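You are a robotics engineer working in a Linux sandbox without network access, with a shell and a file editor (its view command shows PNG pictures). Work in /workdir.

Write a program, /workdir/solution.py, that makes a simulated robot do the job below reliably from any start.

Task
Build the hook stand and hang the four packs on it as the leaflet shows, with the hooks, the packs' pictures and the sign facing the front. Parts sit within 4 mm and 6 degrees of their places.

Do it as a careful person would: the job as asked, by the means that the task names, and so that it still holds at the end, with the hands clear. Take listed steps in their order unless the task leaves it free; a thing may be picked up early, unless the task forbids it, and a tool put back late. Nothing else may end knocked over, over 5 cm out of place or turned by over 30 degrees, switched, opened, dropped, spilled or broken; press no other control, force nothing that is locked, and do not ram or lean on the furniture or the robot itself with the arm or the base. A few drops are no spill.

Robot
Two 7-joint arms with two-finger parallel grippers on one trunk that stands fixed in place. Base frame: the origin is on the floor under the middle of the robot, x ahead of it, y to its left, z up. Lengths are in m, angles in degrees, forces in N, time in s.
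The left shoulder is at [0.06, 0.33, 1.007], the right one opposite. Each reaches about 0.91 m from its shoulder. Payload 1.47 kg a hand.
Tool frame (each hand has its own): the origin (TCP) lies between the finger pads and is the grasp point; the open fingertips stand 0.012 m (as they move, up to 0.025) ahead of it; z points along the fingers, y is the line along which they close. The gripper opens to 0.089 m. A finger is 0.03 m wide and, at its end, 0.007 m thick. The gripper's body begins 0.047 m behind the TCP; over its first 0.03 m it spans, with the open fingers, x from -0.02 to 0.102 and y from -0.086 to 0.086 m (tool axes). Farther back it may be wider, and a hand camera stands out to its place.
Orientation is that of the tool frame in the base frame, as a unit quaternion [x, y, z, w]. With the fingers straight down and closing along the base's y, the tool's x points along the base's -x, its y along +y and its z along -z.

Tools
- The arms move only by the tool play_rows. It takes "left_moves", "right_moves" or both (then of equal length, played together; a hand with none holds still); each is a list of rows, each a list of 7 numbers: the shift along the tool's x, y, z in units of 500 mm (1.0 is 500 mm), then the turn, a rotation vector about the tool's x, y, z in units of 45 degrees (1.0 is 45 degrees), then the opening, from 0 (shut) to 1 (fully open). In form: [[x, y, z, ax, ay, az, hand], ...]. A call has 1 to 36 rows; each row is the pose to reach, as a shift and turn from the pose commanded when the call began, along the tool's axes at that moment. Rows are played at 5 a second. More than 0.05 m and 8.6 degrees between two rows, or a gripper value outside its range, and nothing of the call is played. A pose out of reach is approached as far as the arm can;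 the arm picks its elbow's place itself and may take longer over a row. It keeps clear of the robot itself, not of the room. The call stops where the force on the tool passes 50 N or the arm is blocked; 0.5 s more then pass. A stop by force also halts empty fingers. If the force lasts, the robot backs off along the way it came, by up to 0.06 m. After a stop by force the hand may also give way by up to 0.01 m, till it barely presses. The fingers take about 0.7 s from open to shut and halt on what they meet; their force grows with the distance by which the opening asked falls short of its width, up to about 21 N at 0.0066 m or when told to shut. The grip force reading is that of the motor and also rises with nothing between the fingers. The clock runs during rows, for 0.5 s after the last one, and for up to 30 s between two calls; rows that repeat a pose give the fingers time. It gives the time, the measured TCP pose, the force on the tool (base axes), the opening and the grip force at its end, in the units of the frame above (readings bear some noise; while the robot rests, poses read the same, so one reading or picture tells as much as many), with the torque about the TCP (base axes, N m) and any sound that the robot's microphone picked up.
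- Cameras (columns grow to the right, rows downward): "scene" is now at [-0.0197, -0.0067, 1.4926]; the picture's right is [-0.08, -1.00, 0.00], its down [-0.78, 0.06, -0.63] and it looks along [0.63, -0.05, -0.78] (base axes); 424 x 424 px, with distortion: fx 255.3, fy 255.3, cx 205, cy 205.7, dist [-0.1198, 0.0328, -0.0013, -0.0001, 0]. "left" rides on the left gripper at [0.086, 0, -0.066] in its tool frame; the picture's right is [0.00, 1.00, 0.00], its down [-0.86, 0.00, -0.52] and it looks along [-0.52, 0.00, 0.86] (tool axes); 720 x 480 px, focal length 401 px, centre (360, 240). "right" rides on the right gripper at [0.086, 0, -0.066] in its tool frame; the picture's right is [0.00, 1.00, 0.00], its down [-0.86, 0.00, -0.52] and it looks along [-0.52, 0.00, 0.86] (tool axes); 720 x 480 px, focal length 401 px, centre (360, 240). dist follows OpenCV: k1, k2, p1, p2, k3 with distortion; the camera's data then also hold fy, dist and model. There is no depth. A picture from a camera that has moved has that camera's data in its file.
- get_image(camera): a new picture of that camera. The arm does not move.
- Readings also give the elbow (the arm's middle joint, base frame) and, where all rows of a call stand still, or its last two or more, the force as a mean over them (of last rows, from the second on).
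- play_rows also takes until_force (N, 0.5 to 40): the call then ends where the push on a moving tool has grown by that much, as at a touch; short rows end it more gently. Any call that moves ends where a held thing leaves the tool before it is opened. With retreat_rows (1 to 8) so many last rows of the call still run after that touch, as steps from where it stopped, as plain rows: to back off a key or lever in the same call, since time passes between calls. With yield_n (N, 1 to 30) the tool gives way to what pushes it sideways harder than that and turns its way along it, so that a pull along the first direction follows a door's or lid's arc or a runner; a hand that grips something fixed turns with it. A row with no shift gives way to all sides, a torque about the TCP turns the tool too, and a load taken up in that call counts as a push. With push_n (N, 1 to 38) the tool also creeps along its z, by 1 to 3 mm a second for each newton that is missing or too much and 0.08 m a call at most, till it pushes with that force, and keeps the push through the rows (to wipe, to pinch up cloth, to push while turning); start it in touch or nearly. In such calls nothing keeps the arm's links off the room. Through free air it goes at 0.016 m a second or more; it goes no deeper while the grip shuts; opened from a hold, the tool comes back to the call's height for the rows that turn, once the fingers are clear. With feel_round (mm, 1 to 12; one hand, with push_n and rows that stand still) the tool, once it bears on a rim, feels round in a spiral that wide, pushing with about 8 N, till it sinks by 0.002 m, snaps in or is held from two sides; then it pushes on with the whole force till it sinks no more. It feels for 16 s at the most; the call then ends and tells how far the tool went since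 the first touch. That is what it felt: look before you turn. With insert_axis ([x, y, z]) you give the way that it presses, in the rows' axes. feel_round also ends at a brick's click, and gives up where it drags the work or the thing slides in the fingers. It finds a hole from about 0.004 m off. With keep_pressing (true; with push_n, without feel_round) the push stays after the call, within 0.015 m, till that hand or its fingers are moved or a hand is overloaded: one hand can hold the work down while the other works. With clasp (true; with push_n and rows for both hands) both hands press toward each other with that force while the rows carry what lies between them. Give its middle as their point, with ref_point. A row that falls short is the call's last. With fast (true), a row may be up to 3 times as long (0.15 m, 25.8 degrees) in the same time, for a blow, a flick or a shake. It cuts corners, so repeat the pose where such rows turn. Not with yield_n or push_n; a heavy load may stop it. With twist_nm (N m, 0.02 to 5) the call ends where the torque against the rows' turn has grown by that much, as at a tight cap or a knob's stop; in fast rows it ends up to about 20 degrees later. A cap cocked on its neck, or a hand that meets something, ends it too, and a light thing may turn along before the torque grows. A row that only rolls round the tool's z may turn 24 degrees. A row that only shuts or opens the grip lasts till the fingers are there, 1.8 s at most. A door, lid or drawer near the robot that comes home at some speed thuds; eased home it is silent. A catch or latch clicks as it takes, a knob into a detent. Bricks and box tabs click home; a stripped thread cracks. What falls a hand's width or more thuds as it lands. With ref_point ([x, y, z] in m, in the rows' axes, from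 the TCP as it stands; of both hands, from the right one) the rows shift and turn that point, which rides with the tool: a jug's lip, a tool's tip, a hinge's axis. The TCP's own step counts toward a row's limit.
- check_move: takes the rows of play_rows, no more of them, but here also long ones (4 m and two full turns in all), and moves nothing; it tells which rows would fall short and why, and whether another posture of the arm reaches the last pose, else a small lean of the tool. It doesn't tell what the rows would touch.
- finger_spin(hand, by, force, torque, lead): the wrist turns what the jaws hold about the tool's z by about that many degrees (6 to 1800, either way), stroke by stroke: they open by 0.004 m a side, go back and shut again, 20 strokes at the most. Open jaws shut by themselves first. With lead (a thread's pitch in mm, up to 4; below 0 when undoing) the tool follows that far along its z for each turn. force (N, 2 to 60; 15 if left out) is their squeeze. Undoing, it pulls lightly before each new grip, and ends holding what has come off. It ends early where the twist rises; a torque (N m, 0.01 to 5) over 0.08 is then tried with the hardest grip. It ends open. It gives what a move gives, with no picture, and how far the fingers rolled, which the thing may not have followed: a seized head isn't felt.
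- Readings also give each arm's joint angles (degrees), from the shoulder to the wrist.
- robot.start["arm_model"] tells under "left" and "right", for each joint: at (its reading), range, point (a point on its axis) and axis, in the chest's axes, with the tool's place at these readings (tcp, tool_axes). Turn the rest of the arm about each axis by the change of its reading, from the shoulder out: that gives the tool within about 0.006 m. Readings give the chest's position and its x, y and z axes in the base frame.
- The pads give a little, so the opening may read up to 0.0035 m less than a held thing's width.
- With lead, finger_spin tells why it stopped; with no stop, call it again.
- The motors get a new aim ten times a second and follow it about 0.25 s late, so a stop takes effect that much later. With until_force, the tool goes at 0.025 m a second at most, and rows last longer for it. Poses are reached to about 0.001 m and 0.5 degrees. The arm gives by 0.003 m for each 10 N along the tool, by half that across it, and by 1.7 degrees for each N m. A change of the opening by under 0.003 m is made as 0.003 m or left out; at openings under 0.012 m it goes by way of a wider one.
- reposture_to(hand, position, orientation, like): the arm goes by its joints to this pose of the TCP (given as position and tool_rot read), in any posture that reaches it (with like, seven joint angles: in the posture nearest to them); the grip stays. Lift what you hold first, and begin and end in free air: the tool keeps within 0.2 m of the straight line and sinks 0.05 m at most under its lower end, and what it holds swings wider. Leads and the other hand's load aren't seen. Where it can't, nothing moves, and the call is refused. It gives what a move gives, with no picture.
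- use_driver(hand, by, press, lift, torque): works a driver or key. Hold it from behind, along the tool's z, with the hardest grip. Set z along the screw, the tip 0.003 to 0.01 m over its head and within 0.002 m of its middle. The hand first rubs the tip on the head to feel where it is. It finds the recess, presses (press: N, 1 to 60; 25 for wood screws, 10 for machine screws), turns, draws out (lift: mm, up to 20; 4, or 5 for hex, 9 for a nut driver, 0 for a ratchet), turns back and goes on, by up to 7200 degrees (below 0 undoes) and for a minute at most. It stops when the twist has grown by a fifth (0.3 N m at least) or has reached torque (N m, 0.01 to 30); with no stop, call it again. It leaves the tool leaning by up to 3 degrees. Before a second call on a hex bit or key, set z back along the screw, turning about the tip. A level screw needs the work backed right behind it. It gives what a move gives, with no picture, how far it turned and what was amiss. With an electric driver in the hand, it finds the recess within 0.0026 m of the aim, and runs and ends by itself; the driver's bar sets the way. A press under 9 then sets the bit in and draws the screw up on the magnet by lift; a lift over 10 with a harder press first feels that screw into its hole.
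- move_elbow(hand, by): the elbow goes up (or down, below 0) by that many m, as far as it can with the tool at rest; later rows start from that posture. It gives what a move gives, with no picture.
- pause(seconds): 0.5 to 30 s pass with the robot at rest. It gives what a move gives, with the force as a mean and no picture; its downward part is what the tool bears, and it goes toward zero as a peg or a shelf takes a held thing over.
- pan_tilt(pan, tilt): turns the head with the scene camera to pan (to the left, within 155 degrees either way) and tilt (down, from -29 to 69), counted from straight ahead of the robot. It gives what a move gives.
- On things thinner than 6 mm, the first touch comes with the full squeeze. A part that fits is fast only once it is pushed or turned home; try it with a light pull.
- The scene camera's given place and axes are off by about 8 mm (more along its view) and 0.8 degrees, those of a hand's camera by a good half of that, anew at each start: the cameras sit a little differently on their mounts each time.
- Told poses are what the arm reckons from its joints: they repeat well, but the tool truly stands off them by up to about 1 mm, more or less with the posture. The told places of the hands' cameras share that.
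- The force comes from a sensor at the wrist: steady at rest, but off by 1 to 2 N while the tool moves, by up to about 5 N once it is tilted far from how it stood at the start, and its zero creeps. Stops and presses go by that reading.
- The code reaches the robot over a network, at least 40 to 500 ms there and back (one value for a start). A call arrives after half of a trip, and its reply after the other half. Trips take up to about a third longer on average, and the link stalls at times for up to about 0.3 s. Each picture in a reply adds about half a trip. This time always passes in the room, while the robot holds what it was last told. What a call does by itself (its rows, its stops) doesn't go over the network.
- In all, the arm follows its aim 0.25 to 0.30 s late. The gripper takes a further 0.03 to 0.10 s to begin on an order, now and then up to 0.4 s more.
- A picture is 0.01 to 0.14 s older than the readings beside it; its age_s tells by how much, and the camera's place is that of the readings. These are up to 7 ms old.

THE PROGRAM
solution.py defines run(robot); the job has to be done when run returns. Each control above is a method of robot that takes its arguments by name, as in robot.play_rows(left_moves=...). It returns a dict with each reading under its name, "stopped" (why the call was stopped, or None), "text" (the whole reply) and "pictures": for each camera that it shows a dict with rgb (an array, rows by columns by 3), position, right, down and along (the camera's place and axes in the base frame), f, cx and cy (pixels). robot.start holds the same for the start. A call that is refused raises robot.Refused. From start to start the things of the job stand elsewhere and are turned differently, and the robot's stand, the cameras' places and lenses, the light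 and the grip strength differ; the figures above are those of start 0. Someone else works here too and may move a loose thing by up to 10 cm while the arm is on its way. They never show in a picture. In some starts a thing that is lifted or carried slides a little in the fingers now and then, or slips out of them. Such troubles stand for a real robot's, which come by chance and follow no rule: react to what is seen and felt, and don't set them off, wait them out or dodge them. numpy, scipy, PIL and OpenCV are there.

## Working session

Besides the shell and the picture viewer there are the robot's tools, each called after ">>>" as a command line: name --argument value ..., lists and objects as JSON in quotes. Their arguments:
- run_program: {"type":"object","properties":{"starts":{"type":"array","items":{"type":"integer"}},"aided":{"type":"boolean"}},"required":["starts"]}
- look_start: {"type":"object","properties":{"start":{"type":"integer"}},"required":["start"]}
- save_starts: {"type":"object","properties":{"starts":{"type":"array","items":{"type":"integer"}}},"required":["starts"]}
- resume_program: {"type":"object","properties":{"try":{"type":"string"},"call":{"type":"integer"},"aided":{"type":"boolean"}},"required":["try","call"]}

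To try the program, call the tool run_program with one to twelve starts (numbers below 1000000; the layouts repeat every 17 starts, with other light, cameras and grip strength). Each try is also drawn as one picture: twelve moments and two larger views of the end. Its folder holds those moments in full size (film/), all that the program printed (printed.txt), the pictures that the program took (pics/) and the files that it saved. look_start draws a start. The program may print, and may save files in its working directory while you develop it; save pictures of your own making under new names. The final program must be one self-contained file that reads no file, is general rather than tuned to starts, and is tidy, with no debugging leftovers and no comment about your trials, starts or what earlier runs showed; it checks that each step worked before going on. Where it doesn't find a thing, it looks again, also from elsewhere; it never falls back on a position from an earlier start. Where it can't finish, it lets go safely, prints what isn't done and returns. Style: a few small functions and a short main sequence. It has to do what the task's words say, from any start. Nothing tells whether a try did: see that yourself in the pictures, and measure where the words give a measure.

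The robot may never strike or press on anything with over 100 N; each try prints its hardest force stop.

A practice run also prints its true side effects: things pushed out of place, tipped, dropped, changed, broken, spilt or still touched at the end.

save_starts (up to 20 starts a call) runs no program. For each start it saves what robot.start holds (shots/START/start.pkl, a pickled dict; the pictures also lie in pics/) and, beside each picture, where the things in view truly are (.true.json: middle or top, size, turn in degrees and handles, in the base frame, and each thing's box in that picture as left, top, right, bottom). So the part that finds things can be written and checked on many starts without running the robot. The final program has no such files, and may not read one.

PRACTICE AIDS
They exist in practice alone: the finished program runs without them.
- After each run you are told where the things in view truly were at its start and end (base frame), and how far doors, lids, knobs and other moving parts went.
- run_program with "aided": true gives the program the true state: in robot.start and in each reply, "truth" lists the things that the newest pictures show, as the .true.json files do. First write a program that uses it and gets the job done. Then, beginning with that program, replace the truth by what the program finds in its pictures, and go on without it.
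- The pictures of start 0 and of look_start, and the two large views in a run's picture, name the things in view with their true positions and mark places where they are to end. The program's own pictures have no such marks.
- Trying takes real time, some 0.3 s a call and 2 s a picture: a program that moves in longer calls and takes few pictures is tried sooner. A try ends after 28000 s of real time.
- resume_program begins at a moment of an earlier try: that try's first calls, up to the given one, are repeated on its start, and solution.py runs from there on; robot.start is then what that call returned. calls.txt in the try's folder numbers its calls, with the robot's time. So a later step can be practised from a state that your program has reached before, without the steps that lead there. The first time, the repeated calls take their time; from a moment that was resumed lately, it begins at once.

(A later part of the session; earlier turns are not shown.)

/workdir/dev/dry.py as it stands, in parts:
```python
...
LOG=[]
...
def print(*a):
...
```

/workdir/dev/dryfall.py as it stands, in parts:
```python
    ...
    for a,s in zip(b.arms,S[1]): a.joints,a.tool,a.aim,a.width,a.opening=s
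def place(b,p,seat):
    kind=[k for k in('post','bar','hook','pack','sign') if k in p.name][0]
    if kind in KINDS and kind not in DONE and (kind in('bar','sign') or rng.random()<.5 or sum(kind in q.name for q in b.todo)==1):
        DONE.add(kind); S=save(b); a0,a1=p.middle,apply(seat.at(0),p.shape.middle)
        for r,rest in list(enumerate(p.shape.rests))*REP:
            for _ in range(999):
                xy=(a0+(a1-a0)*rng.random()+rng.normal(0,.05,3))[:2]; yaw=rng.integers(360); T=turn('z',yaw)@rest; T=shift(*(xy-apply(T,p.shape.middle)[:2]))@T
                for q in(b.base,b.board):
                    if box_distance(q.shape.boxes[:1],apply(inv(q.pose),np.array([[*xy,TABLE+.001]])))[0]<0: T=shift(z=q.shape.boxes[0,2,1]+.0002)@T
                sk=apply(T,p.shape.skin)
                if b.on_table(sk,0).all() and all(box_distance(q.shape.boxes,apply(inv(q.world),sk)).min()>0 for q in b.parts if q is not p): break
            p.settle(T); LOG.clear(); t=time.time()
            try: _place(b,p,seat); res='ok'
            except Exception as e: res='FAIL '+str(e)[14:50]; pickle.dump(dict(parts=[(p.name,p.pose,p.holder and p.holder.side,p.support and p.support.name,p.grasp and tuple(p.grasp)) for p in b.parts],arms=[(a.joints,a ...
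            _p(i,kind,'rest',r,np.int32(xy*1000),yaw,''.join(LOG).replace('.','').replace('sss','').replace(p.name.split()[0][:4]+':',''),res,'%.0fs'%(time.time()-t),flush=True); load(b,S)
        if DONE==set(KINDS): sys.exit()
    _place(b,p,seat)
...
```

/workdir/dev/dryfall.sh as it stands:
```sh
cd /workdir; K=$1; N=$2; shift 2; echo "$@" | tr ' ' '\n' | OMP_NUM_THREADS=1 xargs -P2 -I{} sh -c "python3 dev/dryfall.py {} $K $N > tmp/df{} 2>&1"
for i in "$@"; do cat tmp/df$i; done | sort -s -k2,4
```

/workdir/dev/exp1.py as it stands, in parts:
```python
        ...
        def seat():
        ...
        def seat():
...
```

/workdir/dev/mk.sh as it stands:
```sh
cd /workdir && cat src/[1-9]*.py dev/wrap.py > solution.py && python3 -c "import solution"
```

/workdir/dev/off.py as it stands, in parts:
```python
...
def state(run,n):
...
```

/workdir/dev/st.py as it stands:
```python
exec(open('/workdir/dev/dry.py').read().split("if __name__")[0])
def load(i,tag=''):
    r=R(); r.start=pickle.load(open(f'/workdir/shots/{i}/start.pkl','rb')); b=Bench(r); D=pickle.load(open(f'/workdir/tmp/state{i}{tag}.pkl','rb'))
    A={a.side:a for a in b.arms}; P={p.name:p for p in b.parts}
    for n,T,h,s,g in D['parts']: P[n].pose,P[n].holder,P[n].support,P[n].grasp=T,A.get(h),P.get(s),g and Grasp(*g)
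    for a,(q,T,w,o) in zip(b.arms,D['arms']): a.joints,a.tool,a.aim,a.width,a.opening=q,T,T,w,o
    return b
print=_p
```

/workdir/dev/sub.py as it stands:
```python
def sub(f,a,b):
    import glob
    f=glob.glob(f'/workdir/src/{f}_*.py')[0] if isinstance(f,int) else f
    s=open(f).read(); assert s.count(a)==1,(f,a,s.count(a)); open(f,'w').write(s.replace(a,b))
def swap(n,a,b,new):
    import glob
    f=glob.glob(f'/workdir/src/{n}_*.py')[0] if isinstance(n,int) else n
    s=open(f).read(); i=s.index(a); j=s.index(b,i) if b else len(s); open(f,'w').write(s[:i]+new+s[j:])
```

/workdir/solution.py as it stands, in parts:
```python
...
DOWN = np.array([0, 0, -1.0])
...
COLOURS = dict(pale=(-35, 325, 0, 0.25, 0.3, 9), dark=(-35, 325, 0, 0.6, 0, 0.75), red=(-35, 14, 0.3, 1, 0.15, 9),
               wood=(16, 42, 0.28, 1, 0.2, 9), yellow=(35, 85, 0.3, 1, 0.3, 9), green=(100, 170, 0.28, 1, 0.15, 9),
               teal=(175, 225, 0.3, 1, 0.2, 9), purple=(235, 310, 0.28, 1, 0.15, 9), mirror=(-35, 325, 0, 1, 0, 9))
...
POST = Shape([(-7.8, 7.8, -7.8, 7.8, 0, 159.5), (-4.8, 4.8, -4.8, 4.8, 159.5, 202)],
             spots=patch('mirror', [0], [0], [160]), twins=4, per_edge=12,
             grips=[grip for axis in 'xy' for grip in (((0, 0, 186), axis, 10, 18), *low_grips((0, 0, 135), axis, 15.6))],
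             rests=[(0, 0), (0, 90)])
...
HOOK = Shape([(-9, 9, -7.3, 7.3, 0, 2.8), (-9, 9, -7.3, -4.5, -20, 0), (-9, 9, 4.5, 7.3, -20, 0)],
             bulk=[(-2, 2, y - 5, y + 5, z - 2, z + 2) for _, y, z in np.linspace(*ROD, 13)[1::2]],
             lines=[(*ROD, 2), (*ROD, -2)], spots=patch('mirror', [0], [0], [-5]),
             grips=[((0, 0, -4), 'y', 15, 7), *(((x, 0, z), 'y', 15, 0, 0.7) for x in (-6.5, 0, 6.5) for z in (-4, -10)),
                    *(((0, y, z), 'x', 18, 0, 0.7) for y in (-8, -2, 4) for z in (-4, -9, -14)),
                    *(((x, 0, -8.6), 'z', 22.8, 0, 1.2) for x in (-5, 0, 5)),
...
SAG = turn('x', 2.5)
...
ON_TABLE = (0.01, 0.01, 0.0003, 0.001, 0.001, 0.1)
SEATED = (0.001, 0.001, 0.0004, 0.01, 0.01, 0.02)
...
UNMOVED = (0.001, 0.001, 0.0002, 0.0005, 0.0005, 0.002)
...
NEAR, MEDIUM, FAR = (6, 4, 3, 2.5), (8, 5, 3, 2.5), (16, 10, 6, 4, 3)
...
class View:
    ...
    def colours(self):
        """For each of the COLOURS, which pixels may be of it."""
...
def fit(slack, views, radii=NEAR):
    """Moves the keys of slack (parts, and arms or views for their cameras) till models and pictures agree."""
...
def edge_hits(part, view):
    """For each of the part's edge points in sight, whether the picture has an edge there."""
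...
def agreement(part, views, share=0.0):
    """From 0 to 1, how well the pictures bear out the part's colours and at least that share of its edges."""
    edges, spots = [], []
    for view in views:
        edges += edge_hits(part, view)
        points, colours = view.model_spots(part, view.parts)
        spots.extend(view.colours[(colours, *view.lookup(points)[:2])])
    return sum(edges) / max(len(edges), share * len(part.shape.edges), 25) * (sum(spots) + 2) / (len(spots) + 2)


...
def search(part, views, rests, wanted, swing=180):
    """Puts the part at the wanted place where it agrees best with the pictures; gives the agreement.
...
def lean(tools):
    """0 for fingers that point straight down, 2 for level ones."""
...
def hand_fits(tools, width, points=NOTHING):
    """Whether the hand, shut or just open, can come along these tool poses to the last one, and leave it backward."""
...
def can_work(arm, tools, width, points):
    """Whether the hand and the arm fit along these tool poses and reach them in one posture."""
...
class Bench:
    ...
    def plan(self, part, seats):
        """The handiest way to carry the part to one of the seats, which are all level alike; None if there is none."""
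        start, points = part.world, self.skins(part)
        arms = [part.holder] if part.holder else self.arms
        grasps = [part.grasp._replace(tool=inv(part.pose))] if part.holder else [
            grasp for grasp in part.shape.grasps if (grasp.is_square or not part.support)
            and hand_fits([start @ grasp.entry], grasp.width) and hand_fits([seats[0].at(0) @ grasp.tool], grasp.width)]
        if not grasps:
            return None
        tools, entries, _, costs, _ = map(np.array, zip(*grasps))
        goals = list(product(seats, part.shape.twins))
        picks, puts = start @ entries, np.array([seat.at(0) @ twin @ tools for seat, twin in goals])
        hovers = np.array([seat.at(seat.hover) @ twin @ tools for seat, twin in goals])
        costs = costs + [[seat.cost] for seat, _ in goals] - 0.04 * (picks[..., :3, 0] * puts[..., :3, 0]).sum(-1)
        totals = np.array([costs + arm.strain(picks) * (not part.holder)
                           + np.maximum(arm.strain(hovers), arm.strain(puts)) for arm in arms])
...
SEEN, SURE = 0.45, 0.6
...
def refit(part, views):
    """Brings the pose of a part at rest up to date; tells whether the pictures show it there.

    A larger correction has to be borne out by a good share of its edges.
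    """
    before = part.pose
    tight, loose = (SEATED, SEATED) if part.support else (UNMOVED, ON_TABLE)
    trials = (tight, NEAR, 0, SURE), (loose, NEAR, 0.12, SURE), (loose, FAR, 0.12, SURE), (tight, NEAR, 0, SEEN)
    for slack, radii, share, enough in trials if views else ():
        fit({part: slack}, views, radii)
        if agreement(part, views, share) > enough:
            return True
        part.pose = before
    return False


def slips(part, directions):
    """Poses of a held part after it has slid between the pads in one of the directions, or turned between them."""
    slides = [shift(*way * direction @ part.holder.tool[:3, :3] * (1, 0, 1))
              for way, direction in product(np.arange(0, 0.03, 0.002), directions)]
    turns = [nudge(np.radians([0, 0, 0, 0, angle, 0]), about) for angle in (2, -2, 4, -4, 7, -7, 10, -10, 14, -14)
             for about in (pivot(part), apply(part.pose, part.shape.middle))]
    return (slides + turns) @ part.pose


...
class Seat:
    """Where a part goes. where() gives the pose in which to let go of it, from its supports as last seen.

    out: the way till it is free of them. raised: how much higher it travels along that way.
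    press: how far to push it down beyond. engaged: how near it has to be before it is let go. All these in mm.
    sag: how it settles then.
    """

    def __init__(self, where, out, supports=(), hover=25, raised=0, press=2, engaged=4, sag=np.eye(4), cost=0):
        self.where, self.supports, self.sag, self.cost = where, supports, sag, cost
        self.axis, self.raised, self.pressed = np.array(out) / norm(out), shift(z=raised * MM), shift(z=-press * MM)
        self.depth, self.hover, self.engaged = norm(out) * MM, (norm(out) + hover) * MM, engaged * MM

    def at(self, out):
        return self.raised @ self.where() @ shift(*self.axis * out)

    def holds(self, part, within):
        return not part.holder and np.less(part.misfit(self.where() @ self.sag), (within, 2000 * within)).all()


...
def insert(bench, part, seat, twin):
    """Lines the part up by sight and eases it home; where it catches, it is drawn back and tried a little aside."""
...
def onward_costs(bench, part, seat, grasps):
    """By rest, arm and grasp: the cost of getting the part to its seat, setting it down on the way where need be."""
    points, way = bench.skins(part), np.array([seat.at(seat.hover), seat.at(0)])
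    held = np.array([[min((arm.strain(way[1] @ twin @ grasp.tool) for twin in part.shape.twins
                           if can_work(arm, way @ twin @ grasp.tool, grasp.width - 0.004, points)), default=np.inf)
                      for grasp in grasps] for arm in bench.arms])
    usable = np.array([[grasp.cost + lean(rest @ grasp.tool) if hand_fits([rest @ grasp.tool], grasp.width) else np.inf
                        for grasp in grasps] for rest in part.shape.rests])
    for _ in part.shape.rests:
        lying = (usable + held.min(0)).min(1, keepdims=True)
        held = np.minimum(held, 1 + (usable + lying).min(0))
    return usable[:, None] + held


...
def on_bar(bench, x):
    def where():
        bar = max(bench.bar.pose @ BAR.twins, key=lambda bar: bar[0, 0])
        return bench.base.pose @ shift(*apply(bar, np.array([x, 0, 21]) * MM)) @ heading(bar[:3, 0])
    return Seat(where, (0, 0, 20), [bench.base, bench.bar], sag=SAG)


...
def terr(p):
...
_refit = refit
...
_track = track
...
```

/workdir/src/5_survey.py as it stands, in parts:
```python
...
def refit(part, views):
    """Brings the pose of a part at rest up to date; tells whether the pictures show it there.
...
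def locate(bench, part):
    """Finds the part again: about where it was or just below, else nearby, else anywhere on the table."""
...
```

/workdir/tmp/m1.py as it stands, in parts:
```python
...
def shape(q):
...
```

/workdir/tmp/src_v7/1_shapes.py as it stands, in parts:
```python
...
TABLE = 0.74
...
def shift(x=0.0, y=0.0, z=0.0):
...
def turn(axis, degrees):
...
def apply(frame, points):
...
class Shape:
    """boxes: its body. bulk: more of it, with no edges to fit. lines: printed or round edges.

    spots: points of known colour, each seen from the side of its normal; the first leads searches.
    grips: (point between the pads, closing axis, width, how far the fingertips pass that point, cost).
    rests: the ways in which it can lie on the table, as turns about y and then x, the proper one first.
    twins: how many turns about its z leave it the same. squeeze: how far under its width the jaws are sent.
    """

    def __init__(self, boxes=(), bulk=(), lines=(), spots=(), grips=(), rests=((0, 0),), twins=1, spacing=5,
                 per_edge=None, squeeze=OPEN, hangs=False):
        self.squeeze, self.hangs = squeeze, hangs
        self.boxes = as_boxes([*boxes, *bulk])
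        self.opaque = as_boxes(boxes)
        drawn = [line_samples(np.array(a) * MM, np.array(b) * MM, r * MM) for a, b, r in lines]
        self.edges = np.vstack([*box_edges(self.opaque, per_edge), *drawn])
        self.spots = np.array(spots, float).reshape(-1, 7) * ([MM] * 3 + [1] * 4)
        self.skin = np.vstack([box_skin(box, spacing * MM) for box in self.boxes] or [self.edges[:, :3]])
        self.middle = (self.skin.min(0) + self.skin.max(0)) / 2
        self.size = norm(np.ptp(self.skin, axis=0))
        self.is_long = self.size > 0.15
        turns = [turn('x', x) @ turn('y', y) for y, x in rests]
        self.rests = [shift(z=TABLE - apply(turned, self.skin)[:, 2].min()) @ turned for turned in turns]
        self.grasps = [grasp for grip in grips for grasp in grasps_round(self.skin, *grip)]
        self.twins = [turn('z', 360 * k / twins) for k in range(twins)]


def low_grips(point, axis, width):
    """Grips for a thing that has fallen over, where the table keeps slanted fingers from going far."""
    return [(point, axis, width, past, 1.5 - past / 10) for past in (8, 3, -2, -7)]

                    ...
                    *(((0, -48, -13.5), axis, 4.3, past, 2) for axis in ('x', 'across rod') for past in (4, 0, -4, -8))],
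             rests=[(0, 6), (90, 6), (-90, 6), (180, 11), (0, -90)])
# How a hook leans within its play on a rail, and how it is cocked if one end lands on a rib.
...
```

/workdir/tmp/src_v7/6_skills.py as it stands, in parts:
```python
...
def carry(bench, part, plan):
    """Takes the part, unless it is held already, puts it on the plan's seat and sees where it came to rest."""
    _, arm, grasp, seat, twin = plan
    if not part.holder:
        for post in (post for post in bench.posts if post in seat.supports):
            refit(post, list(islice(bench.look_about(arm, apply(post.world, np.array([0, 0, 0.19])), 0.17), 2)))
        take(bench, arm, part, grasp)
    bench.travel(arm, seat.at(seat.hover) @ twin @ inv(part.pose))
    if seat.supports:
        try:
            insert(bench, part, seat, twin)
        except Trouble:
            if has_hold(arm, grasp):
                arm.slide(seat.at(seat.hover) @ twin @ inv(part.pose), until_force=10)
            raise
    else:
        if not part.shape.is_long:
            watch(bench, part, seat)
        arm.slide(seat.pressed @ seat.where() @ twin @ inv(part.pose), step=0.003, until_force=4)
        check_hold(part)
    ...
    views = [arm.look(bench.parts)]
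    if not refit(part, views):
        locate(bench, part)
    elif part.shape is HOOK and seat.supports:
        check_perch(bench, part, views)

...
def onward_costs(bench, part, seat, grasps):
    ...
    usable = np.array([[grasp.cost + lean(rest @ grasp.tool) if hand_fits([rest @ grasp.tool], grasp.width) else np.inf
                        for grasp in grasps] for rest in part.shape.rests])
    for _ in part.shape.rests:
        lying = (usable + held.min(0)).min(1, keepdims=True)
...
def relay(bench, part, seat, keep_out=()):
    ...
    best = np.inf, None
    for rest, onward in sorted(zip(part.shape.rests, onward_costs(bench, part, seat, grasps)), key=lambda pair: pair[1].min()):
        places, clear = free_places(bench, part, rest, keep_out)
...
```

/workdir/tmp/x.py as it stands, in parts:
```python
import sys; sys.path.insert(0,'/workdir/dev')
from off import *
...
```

```bash
cd /workdir && cp solution.py tmp/old_solution.py && cat > tmp/e.py <<'EOF'
import sys; sys.path.insert(0,'/workdir/dev')
from sub import *
sub(1,"yellow=(35, 85, 0.3, 1, 0.3, 9)","yellow=(35, 85, 0.3, 1, 0.2, 9)")
sub(2,'''    """From 0 to 1, how well the pictures bear out the part's colours and at least that share of its edges."""
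    edges, spots = [], []
    for view in views:
        edges += edge_hits(part, view)
        points''','''    """From 0 to 1, how well the pictures bear out at least that share of the part's edges, and its colours.

    Colours do not count in the shade of a hand that holds the part.
    """
    edges, spots = [hit for view in views for hit in edge_hits(part, view)], []
    for view in () if part.holder else views:
        points''')
swap(5,"    before = part.pose\n    tight, loose","def slips(",'''    before = part.pose
    tight, loose = (SEATED, SEATED) if part.support else (UNMOVED, ON_TABLE)
    best = 0, before
    for slack, radii, share, enough in (tight, NEAR, 0, SEEN), (loose, NEAR, 0.12, SURE), (loose, FAR, 0.12, SURE):
        if views and best[0] < 0.8:
            part.pose = before
            fit({part: slack}, views, radii)
            if (score := agreement(part, views, share)) > max(enough, best[0] + 0.1):
                best = score, part.pose
    part.pose = best[1]
    return best[0] > 0


''')
sub(5,'''    """Poses of a held part after it has slid between the pads in one of the directions, or turned between them."""''',
'''    """Poses of a held part: as it was gripped, slid on between the pads in one of the directions, or turned."""''')
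sub(5,"    return (slides + turns) @ part.pose\n","    return [inv(part.grasp.tool), *(slides + turns) @ part.pose]\n")
sub(6,'''    sag: how it settles then.
    """

    def __init__(self, where, out, supports=(), hover=25, raised=0, press=2, engaged=4, sag=np.eye(4), cost=0):
        self.where, self.supports, self.sag, self.cost = where, supports, sag, cost
''','''    sag: how it settles then. leeway: how shallow or slanted a grasp will do.
    """

    def __init__(self, where, out, supports=(), hover=25, raised=0, press=2, engaged=4, sag=np.eye(4), cost=0,
                 leeway=np.inf):
        self.where, self.supports, self.sag, self.cost, self.leeway = where, supports, sag, cost, leeway
''')
sub(6,'''    def holds(self, part, within):''','''    def admits(self, grasp):
        tool = self.at(0) @ grasp.tool
        return grasp.cost + 3 * lean(tool) < self.leeway and hand_fits([tool], grasp.width)

    def holds(self, part, within):''')
sub(4,'''            and hand_fits([start @ grasp.entry], grasp.width) and hand_fits([seats[0].at(0) @ grasp.tool], grasp.width)]
''','''            and hand_fits([start @ grasp.entry], grasp.width)]
        grasps = list(filter(seats[0].admits, grasps))
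''')
sub(6,'''                           if can_work(arm, way @ twin @ grasp.tool, grasp.width - 0.004, points)), default=np.inf)
                      for grasp''','''                           if seat.admits(grasp) and can_work(arm, way @ twin @ grasp.tool, grasp.width - 0.004, points)),
                          default=np.inf) for grasp''')
sub(7,"[bench.base, bench.bar], sag=SAG)","[bench.base, bench.bar], sag=SAG, leeway=1.45)")
EOF
python3 tmp/e.py && sh dev/mk.sh && cat > dev/rf.py <<'EOF'
# refit / track regression: rf.py pattern
import sys; sys.path.insert(0,'/workdir/dev')
from off import *
import collections
R=collections.defaultdict(list); b=None; t0=time.time(); rng=np.random.default_rng(0)
nums=lambda s:np.array(re.search(r'err \[(.*?)\] yaw (\S+)',s).expand(r'\1 \2').split(),float)
for d in sorted(glob.glob(f'/workdir/runs/{sys.argv[1]}')):
    run=d.split('/')[-1]+'/'; last=None
    for line in open(d+'/printed.txt'):
        if 'LOCATE' in line: last='loc'
        if 'located' in line: last=None
        m=re.match(r'  v(\d+) (fit|track) ([\w ]+?) moved.*err',line)
        if not m or last=='loc' or time.time()-t0>480: continue
        n=int(m[1])
        if b is None: b,v=state(run,n)
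        if last!=n: v=view(b,run,n); last=n
        p=[p for p in b.parts if p.name==m[3]][0]
        if m[2]=='fit':
            if p.shape is POST: continue
            ok=S._refit(p,[v])
        elif p.shape.is_long: continue
        else:
            p.grasp=min(p.shape.grasps,key=lambda g:norm(g.tool@p.pose-np.eye(4))); ok=S._track(p,[v],[DOWN])
        o,w=nums(line),nums(terr(p)); k=(m[2],p.name.split()[-1] if 'pack' in p.name else p.name.split()[0])
        R[k].append((norm(o[:3]),norm(w[:3]),abs(o[3]),abs(w[3])))
        if abs(norm(o[:3])-norm(w[:3]))>1.3 or ok==('UNSEEN' in line): print(run[:3],run[9:],n,m[2],p.name,o,w,ok,'UNSEEN' not in line)
for k,v in sorted(R.items()): print(k,len(v),np.percentile(v,50,0),np.percentile(v,95,0))
print(time.time()-t0,run)
EOF
(OMP_NUM_THREADS=1 timeout 540 python3 dev/rf.py '026_start5*' > tmp/o1 2>&1 & OMP_NUM_THREADS=1 timeout 540 python3 dev/rf.py '026_start6*' > tmp/o2 2>&1; wait); cat tmp/o1 tmp/o2 | sed 's/  */ /g' | cut -c1-130 | head -70
```

```text
('fit', 'base') 197 [1.4 1.4 0.2 0.2] [2.4 2.4 0.5 0.5]
('fit', 'cross') 98 [1.3 1.3 0.3 0.3] [2.7 2.7 0.6 0.6]
('fit', 'hook') 122 [1.4 1.4 0.4 0.4] [2.4 2.4 1.2 1.2]
('fit', 'pack') 61 [1.1 1.1 0.2 0.2] [ 1.9 1.9 73.5 73.5]
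('fit', 'sign') 23 [1. 1. 0.2 0.2] [ 2. 2. 179.7 179.7]
('track', 'hook') 73 [1.4 1.4 0.4 0.4] [2.9 2.9 0.6 0.6]
('track', 'pack') 77 [1.1 1.1 0.3 0.3] [2. 1.9 0.7 0.7]
30.896629333496094 026_start59/
026 60/ 540 fit hook 1 [-3.1 0. 0.6 0. ] [ 0.8 -0.3 0.5 1.6] True True
026 62/ 296 track yellow pack [ -1. 1. -14.3 -0.4] [-0.2 0.9 0.1 -0.4] True True
026 62/ 326 track yellow pack [-0.7 0.5 -7.1 0.4] [ 2.6 0.3 -30.1 0.3] True False
026 62/ 329 track yellow pack [-0.6 0.2 -7.4 0.4] [ 3.9 -0.5 -30. 0.4] True False
026 62/ 390 track yellow pack [ -0.5 0.5 -12.4 -0.5] [-0.4 0.5 0.1 -0.5] True True
026 62/ 393 track yellow pack [ -0.9 -0. -12. 0.4] [-1.1 0.1 -0.5 0.5] True True
026 62/ 396 track yellow pack [ -0.3 0.8 -12.5 0.4] [-0.5 0.9 -1. 0.5] True True
026 62/ 403 track yellow pack [ -1.4 0.6 -10.2 -0.3] [-1.3 0.5 -0.7 -0.3] True True
026 62/ 406 track yellow pack [ -0.9 0.2 -10.2 -0.3] [-0.8 0.2 -1.4 -0.3] True True
026 62/ 410 track yellow pack [-0.7 0.4 -9.8 -0.3] [ 0. 0.3 -7.5 -0.3] True False
026 62/ 413 track yellow pack [ -1.1 0.7 -10.1 -0.4] [-0.8 0.7 -0.2 -0.3] True False
026 62/ 429 track yellow pack [ -1.4 0.3 -10.3 -0.4] [-1.1 0.2 -0.4 -0.3] True False
026 62/ 443 track yellow pack [-0.6 0.5 -8. 0.2] [-0.3 0.6 -1. 0.2] True True
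026 64/ 447 fit hook 4 [ 0.3 -1.8 1.7 0.2] [-0.8 -0.6 0.6 -0.4] True True
('fit', 'base') 324 [1. 1. 0.1 0.1] [2. 2. 0.5 0.5]
('fit', 'cross') 215 [1.1 1.1 0.1 0.1] [2.3 2.3 0.4 0.4]
('fit', 'hook') 141 [1.2 1.2 0.3 0.3] [3. 3. 1.2 1.2]
('fit', 'pack') 44 [1.1 1.1 0.3 0.3] [1.9 1.9 0.9 0.9]
('fit', 'sign') 16 [1.2 1.2 0.2 0.2] [2.5 2.5 0.3 0.3]
('track', 'hook') 199 [1.1 1.1 0.2 0.2] [2.8 2.8 4.3 4.3]
('track', 'pack') 88 [1.7 1.3 0.3 0.3] [12.1 10.4 0.5 0.5]
70.66208243370056 026_start67/
```

```bash
cd /workdir && rm -rf tmp/src_v8 && cp -r src tmp/src_v8 && timeout 560 sh dev/dryfall.sh hook 2 3 9 1 11 | cut -c1-120; for i in 1 11; do tail -n 1 tmp/df$i; done
```

```text
3 hook rest 0 [638  93] 155  l6 ok 1s
3 hook rest 0 [644  97] 52  l12 ok 1s
9 hook rest 0 [511  72] 309  l29 l6 ok 9s
9 hook rest 0 [427 390] 281  l6 ok 1s
1 hook rest 0 [678 156] 92  l60 l12 ok 8s
1 hook rest 0 [555 225] 232  l50 l12 ok 14s
11 hook rest 0 [535  42] 296  l21 ok 1s
11 hook rest 0 [545 100] 249  r16 l12 ok 7s
3 hook rest 1 [646 150] 62  l30 l12 ok 5s
3 hook rest 1 [522  71] 224  l31 l50 l12 ok 11s
9 hook rest 1 [472 532] 125  l50 l6 ok 5s
9 hook rest 1 [433 364] 281  FAIL no grasp takes the hook 4 toward its 6s
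1 hook rest 1 [632 424] 33  l21 l50 l12 ok 8s
1 hook rest 1 [640 162] 15  l31 l31 l12 ok 13s
11 hook rest 1 [581 174] 32  l21 l33 l12 ok 10s
11 hook rest 1 [534 195] 60  l30 l12 ok 5s
3 hook rest 2 [681 273] 50  l31 l12 ok 5s
3 hook rest 2 [574  25] 196  l33 l12 ok 6s
9 hook rest 2 [498 257] 40  FAIL no grasp takes the hook 4 toward its 6s
9 hook rest 2 [478 254] 263  l30 l50 l6 ok 11s
1 hook rest 2 [541 209] 124  r60 l12 ok 6s
1 hook rest 2 [587 190] 173  l34 l24 l24 l24 l24 l24 l24 l24 l24 l24 l24 l24 FAIL ld not be put in its place 55s
11 hook rest 2 [610 143] 278  l20 l21 l30 l12 ok 14s
11 hook rest 2 [557  33] 313  r60 l12 ok 6s
3 hook rest 3 [771 234] 187  FAIL no grasp takes the hook 3 toward its 6s
3 hook rest 3 [608 225] 199  FAIL no grasp takes the hook 3 toward its 11s
9 hook rest 3 [571  73] 317  FAIL no grasp takes the hook 4 toward its 12s
9 hook rest 3 [532  49] 10  FAIL no grasp takes the hook 4 toward its 7s
1 hook rest 3 [602 352] 288  FAIL no grasp takes the hook 3 toward its 5s
1 hook rest 3 [588 158] 26  FAIL no grasp takes the hook 3 toward its 8s
11 hook rest 3 [634  47] 312  FAIL no grasp takes the hook 1 toward its 7s
11 hook rest 3 [538  77] 304  l41 l30 l12 ok 11s
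3 hook rest 4 [563 -23] 1  r20 l0 l0 l0 l0 l0 l0 l0 l0 l0 l0 l0 FAIL ld not be put in its place 82s
3 hook rest 4 [652 103] 222  l0 l0 l0 l0 l0 l0 l0 l0 l0 l0 l0 l0 FAIL ld not be put in its place 80s
9 hook rest 4 [504 345] 40  l20 l60 l6 ok 13s
9 hook rest 4 [593 105] 219  r30 r12 ok 7s
1 hook rest 4 [563 143] 301  l20 l0 l0 l0 l0 l0 l0 l0 l0 l0 l0 l0 FAIL ld not be put in its place 75s
1 hook rest 4 [651 238] 114  l10 l60 l12 ok 18s
11 hook rest 4 [495  47] 329  l0 l0 l0 l0 l0 l0 l0 l0 l0 l0 l0 l0 FAIL ld not be put in its place 68s
11 hook rest 4 [647 137] 175  l20 l30 l12 ok 19s
1 hook rest 4 [651 238] 114  l10 l60 l12 ok 18s
11 hook rest 4 [647 137] 175  l20 l30 l12 ok 19s
```

```bash
cd /workdir && cat dev/why.py; cat > tmp/w4.py <<'EOF'
from solution import *
G=[g for g in HOOK.grasps if g.is_square]
U=np.array([[g.cost+lean(r@g.tool) if hand_fits([r@g.tool],g.width) else np.inf for g in G] for r in HOOK.rests])
deg=lambda T:int(round(np.degrees(np.arccos(-T[2,2]))))
for i in range(5):
  for j in range(i):
    s=U[i]+U[j]; o=np.argsort(s)[:3]
    print(i,j,np.isfinite(s).sum(),[(round(G[k].width*1000),round(float(G[k].cost),1),deg(HOOK.rests[i]@G[k].tool),deg(HOOK.rests[j]@G[k].tool)) for k in o if np.isfinite(s[k])])
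EOF
OMP_NUM_THREADS=1 PYTHONPATH=. timeout 300 python3 tmp/w4.py
```

```text
exec(open('/workdir/dev/st.py').read())
import re
for arg in sys.argv[1:]:
    i,kind,r=re.match(r'(\d+)(\D+)(\d)',arg).groups(); b=load(int(i),kind+r)
    p=min([p for p in b.parts if kind in p.name and not p.support],key=lambda p:norm(p.world[2,:3]-p.shape.rests[int(r)][2,:3])); pts=b.skins(p); T=p.world
    G0=[g for g in p.shape.grasps if hand_fits([T@g.entry],g.width)]; G1=[g for g in G0 if hand_fits([T@g.entry],g.width,pts)]; G2=[g for g in G1 if hand_fits([p.freed@g.entry,T@g.entry],g.width,pts)]
    G3=[(a,g) for g in G2 for a in b.arms if can_work(a,[p.freed@g.entry,T@g.entry],g.width,pts)]
    print(arg,p.name,'in base',apply(inv(b.base.pose),p.middle)*1000,'in board',apply(inv(b.board.pose),p.middle)[:2]*1000,len(G0),len(G1),len(G2),len(G3),sorted({(a.side[0],round(g.width*1000),int(round(np.degrees(np.arccos(-(T@g.tool)[2,2])),-1))) for a,g in G3})[:12])
for s,n in((HOOK,'hook'),(b.packs[0].shape,'pack')):
    U=np.array([[hand_fits([r@g.tool],g.width) for g in s.grasps if np.allclose(g.tool,g.entry)] for r in s.rests]).astype(int); print(n,U.shape); print(U@U.T)Traceback (most recent call last):
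  File "/workdir/tmp/w4.py", line 1, in <module>
    from solution import *
  File "/workdir/solution.py", line 12, in <module>
    import cv2
ModuleNotFoundError: No module named 'cv2'
```

```bash
cd /workdir && sed -i '1s/.*/import sys; sys.path.insert(0,"."); from solution import */' tmp/w4.py && OMP_NUM_THREADS=1 timeout 300 python3 tmp/w4.py
```

```text
1 0 3 [(15, 1.5, 50, 40), (15, 1.6, 40, 50), (15, 1.7, 31, 60)]
2 0 3 [(15, 1.5, 50, 40), (15, 1.6, 40, 50), (15, 1.7, 31, 60)]
2 1 0 []
3 0 0 []
3 1 0 []
3 2 0 []
4 0 3 [(18, 1.0, 60, 36), (18, 1.3, 30, 66), (18, 1.7, 60, 36)]
4 1 0 []
4 2 0 []
4 3 1 [(18, 1.1, 60, 41)]
```

```bash
cd /workdir && cat > tmp/w4.py <<'EOF'
import sys; sys.path.insert(0,"."); from solution import *
G=[g for g in HOOK.grasps if g.is_square]
def rest(y,x): T=turn('x',x)@turn('y',y); return shift(z=TABLE-apply(T,HOOK.skin)[:,2].min())@T
deg=lambda T:int(round(np.degrees(np.arccos(-T[2,2]))))
us=lambda r:np.array([g.cost/2+lean(r@g.tool) if hand_fits([r@g.tool],g.width) else np.inf for g in G])
for i,L in ((1,[(30,6),(35,6),(20,6)]),(3,[(0,-55),(0,-60),(0,-110),(120,8),(125,0),(130,0),(120,-20)]),(4,[(0,-55)])):
  for l in L:
   for h in (0,.008):
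    r=shift(z=h)@rest(*l); s=us(HOOK.rests[i])+us(r); o=np.argsort(s)[:3]
    print(i,l,h,np.isfinite(s).sum(),[(round(G[k].width*1000),round(float(G[k].cost),1),deg(HOOK.rests[i]@G[k].tool),deg(r@G[k].tool)) for k in o if np.isfinite(s[k])])
EOF
OMP_NUM_THREADS=1 timeout 300 python3 tmp/w4.py
```

```text
1 (30, 6) 0 17 [(15, 0.7, 21, 40), (15, 0.7, 21, 40), (15, 0.9, 21, 40)]
1 (30, 6) 0.008 17 [(15, 0.7, 21, 40), (15, 0.7, 21, 40), (15, 0.9, 21, 40)]
1 (35, 6) 0 17 [(15, 0.7, 21, 35), (15, 0.7, 21, 35), (15, 0.9, 21, 35)]
1 (35, 6) 0.008 18 [(15, 0.7, 21, 35), (15, 0.7, 21, 35), (15, 0.9, 21, 35)]
1 (20, 6) 0 13 [(15, 0.8, 50, 21), (15, 1.0, 40, 31), (15, 1.0, 40, 31)]
1 (20, 6) 0.008 14 [(15, 0.7, 21, 50), (15, 0.8, 50, 21), (15, 1.0, 40, 31)]
3 (0, -55) 0 0 []
3 (0, -55) 0.008 0 []
3 (0, -60) 0 0 []
3 (0, -60) 0.008 0 []
3 (0, -110) 0 16 [(18, 0.7, 41, 40), (18, 0.7, 41, 40), (18, 0.7, 61, 20)]
3 (0, -110) 0.008 34 [(18, 0.7, 41, 40), (18, 0.7, 41, 40), (18, 0.7, 41, 40)]
3 (120, 8) 0 0 []
3 (120, 8) 0.008 0 []
3 (125, 0) 0 0 []
3 (125, 0) 0.008 4 [(4, 2.4, 1, 56), (4, 2.4, 1, 56), (4, 3.0, 1, 56)]
3 (130, 0) 0 2 [(4, 3.0, 1, 51), (4, 3.0, 1, 51)]
3 (130, 0) 0.008 68 [(18, 0.7, 1, 51), (18, 0.7, 1, 51), (18, 0.7, 1, 51)]
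3 (120, -20) 0 0 []
3 (120, -20) 0.008 14 [(18, 1.1, 41, 55), (18, 1.1, 41, 55), (18, 1.3, 41, 55)]
4 (0, -55) 0 217 [(18, 0.7, 30, 5), (18, 0.7, 30, 5), (18, 0.8, 0, 35)]
4 (0, -55) 0.008 259 [(18, 0.7, 30, 5), (18, 0.7, 30, 5), (18, 0.8, 0, 35)]
```

```bash
cd /workdir && cat > tmp/e.py <<'EOF'
import sys; sys.path.insert(0,'/workdir/dev')
from sub import *
sub(1,'''the proper one first.
''','''the proper one first.
    tips: such turns from which it tips into a handier rest when it is let go just above the table.
''')
sub(1,'''rests=((0, 0),), twins=1, spacing=5,
                 per_edge=None,''','''rests=((0, 0),), tips=(), twins=1,
                 spacing=5, per_edge=None,''')
sub(1,'''        turns = [turn('x', x) @ turn('y', y) for y, x in rests]
        self.rests = [shift(z=TABLE - apply(turned, self.skin)[:, 2].min()) @ turned for turned in turns]
''','''        self.rests = [self.resting(*turns) for turns in rests]
        self.stops = self.rests + [shift(z=0.008) @ self.resting(*turns) for turns in tips]
''')
sub(1,'''for k in range(twins)]
''','''for k in range(twins)]

    def resting(self, y, x):
        turned = turn('x', x) @ turn('y', y)
        return shift(z=TABLE - apply(turned, self.skin)[:, 2].min()) @ turned
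''')
sub(1,"(180, 11), (0, -90)])","(180, 11), (0, -90)],\n             tips=[(30, 6), (-30, 6), (130, 0), (-130, 0), (0, -55)])")
sub(6,"for rest in part.shape.rests])\n    for _ in part.shape.rests:","for rest in part.shape.stops])\n    for _ in part.shape.rests:")
sub(6,"zip(part.shape.rests, onward_costs","zip(part.shape.stops, onward_costs")
sub(6,'''    if not refit(part, views):
        locate(bench, part)
    elif part.shape is HOOK and seat.supports:''','''    if (part.shape is HOOK and not seat.supports) or not refit(part, views):
        locate(bench, part)
    elif part.shape is HOOK:''')
sub('dev/dryfall.py',"def place(b,p,seat):","""def locate(b,p):
    if p.shape is HOOK and not p.support:
        W=p.pose; r=max(p.shape.rests[:1] if W[2,2]>.55 else p.shape.rests[1:3] if abs(W[2,0])>.6 else p.shape.rests,key=lambda r:r[2,:3]@W[2,:3]); M=W@inv(r)
        T=turn('z',np.degrees(np.arctan2(M[1,0]-M[0,1],M[0,0]+M[1,1])))@r; p.pose=shift(*(p.middle-apply(T,p.shape.middle))[:2])@T; LOG.append('>%d'%[k for k,q in enumerate(p.shape.rests) if q is r][0])
def place(b,p,seat):""")
EOF
python3 tmp/e.py && sh dev/mk.sh && timeout 560 sh dev/dryfall.sh hook 2 3 9 1 11 | cut -c1-120
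```

```text
3 hook rest 0 [638  93] 155  l6 ok 1s
3 hook rest 0 [644  97] 52  l12 ok 1s
9 hook rest 0 [511  72] 309  l29>0 l6 ok 17s
9 hook rest 0 [427 390] 281  l6 ok 1s
1 hook rest 0 [678 156] 92  l60>0 l12 ok 15s
1 hook rest 0 [555 225] 232  l50>0 l12 ok 21s
11 hook rest 0 [535  42] 296  l21 ok 2s
11 hook rest 0 [545 100] 249  r16>0 l12 ok 11s
3 hook rest 1 [646 150] 62  l21>0 l12 ok 7s
3 hook rest 1 [522  71] 224  l31>1 l21>0 l12 ok 22s
9 hook rest 1 [472 532] 125  l21>0 l6 ok 7s
9 hook rest 1 [433 364] 281  FAIL no grasp takes the hook 4 toward its 10s
1 hook rest 1 [632 424] 33  l20>0 l12 ok 7s
1 hook rest 1 [640 162] 15  l31>0 l12 ok 10s
11 hook rest 1 [581 174] 32  l21>1 l21>0 l12 ok 20s
11 hook rest 1 [534 195] 60  l21>0 l12 ok 8s
3 hook rest 2 [681 273] 50  l21>0 l12 ok 7s
3 hook rest 2 [574  25] 196  l21>0 l12 ok 8s
9 hook rest 2 [498 257] 40  FAIL no grasp takes the hook 4 toward its 10s
9 hook rest 2 [478 254] 263  l30>2 l21>0 l6 ok 23s
1 hook rest 2 [541 209] 124  r60>0 l12 ok 9s
1 hook rest 2 [587 190] 173  l34>2 r22>0 l12 ok 20s
11 hook rest 2 [610 143] 278  l20>0 l12 ok 7s
11 hook rest 2 [557  33] 313  r21>0 l12 ok 8s
3 hook rest 3 [771 234] 187  FAIL no grasp takes the hook 3 toward its 10s
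3 hook rest 3 [608 225] 199  FAIL no grasp takes the hook 3 toward its 24s
9 hook rest 3 [571  73] 317  FAIL no grasp takes the hook 4 toward its 22s
9 hook rest 3 [532  49] 10  FAIL no grasp takes the hook 4 toward its 13s
1 hook rest 3 [602 352] 288  FAIL no grasp takes the hook 3 toward its 10s
1 hook rest 3 [588 158] 26  FAIL no grasp takes the hook 3 toward its 13s
11 hook rest 3 [634  47] 312  FAIL no grasp takes the hook 1 toward its 12s
11 hook rest 3 [538  77] 304  l41>4 l30>0 l12 ok 25s
3 hook rest 4 [563 -23] 1  r20>0 l12 ok 21s
3 hook rest 4 [652 103] 222  l0>0 l12 ok 10s
9 hook rest 4 [504 345] 40  l80>0 l6 ok 9s
9 hook rest 4 [593 105] 219  r30>0 r12 ok 11s
1 hook rest 4 [563 143] 301  l30>0 l12 ok 22s
1 hook rest 4 [651 238] 114  l10>0 l12 ok 13s
11 hook rest 4 [495  47] 329  r0>0 l12 ok 10s
11 hook rest 4 [647 137] 175  l10>0 l12 ok 17s
```

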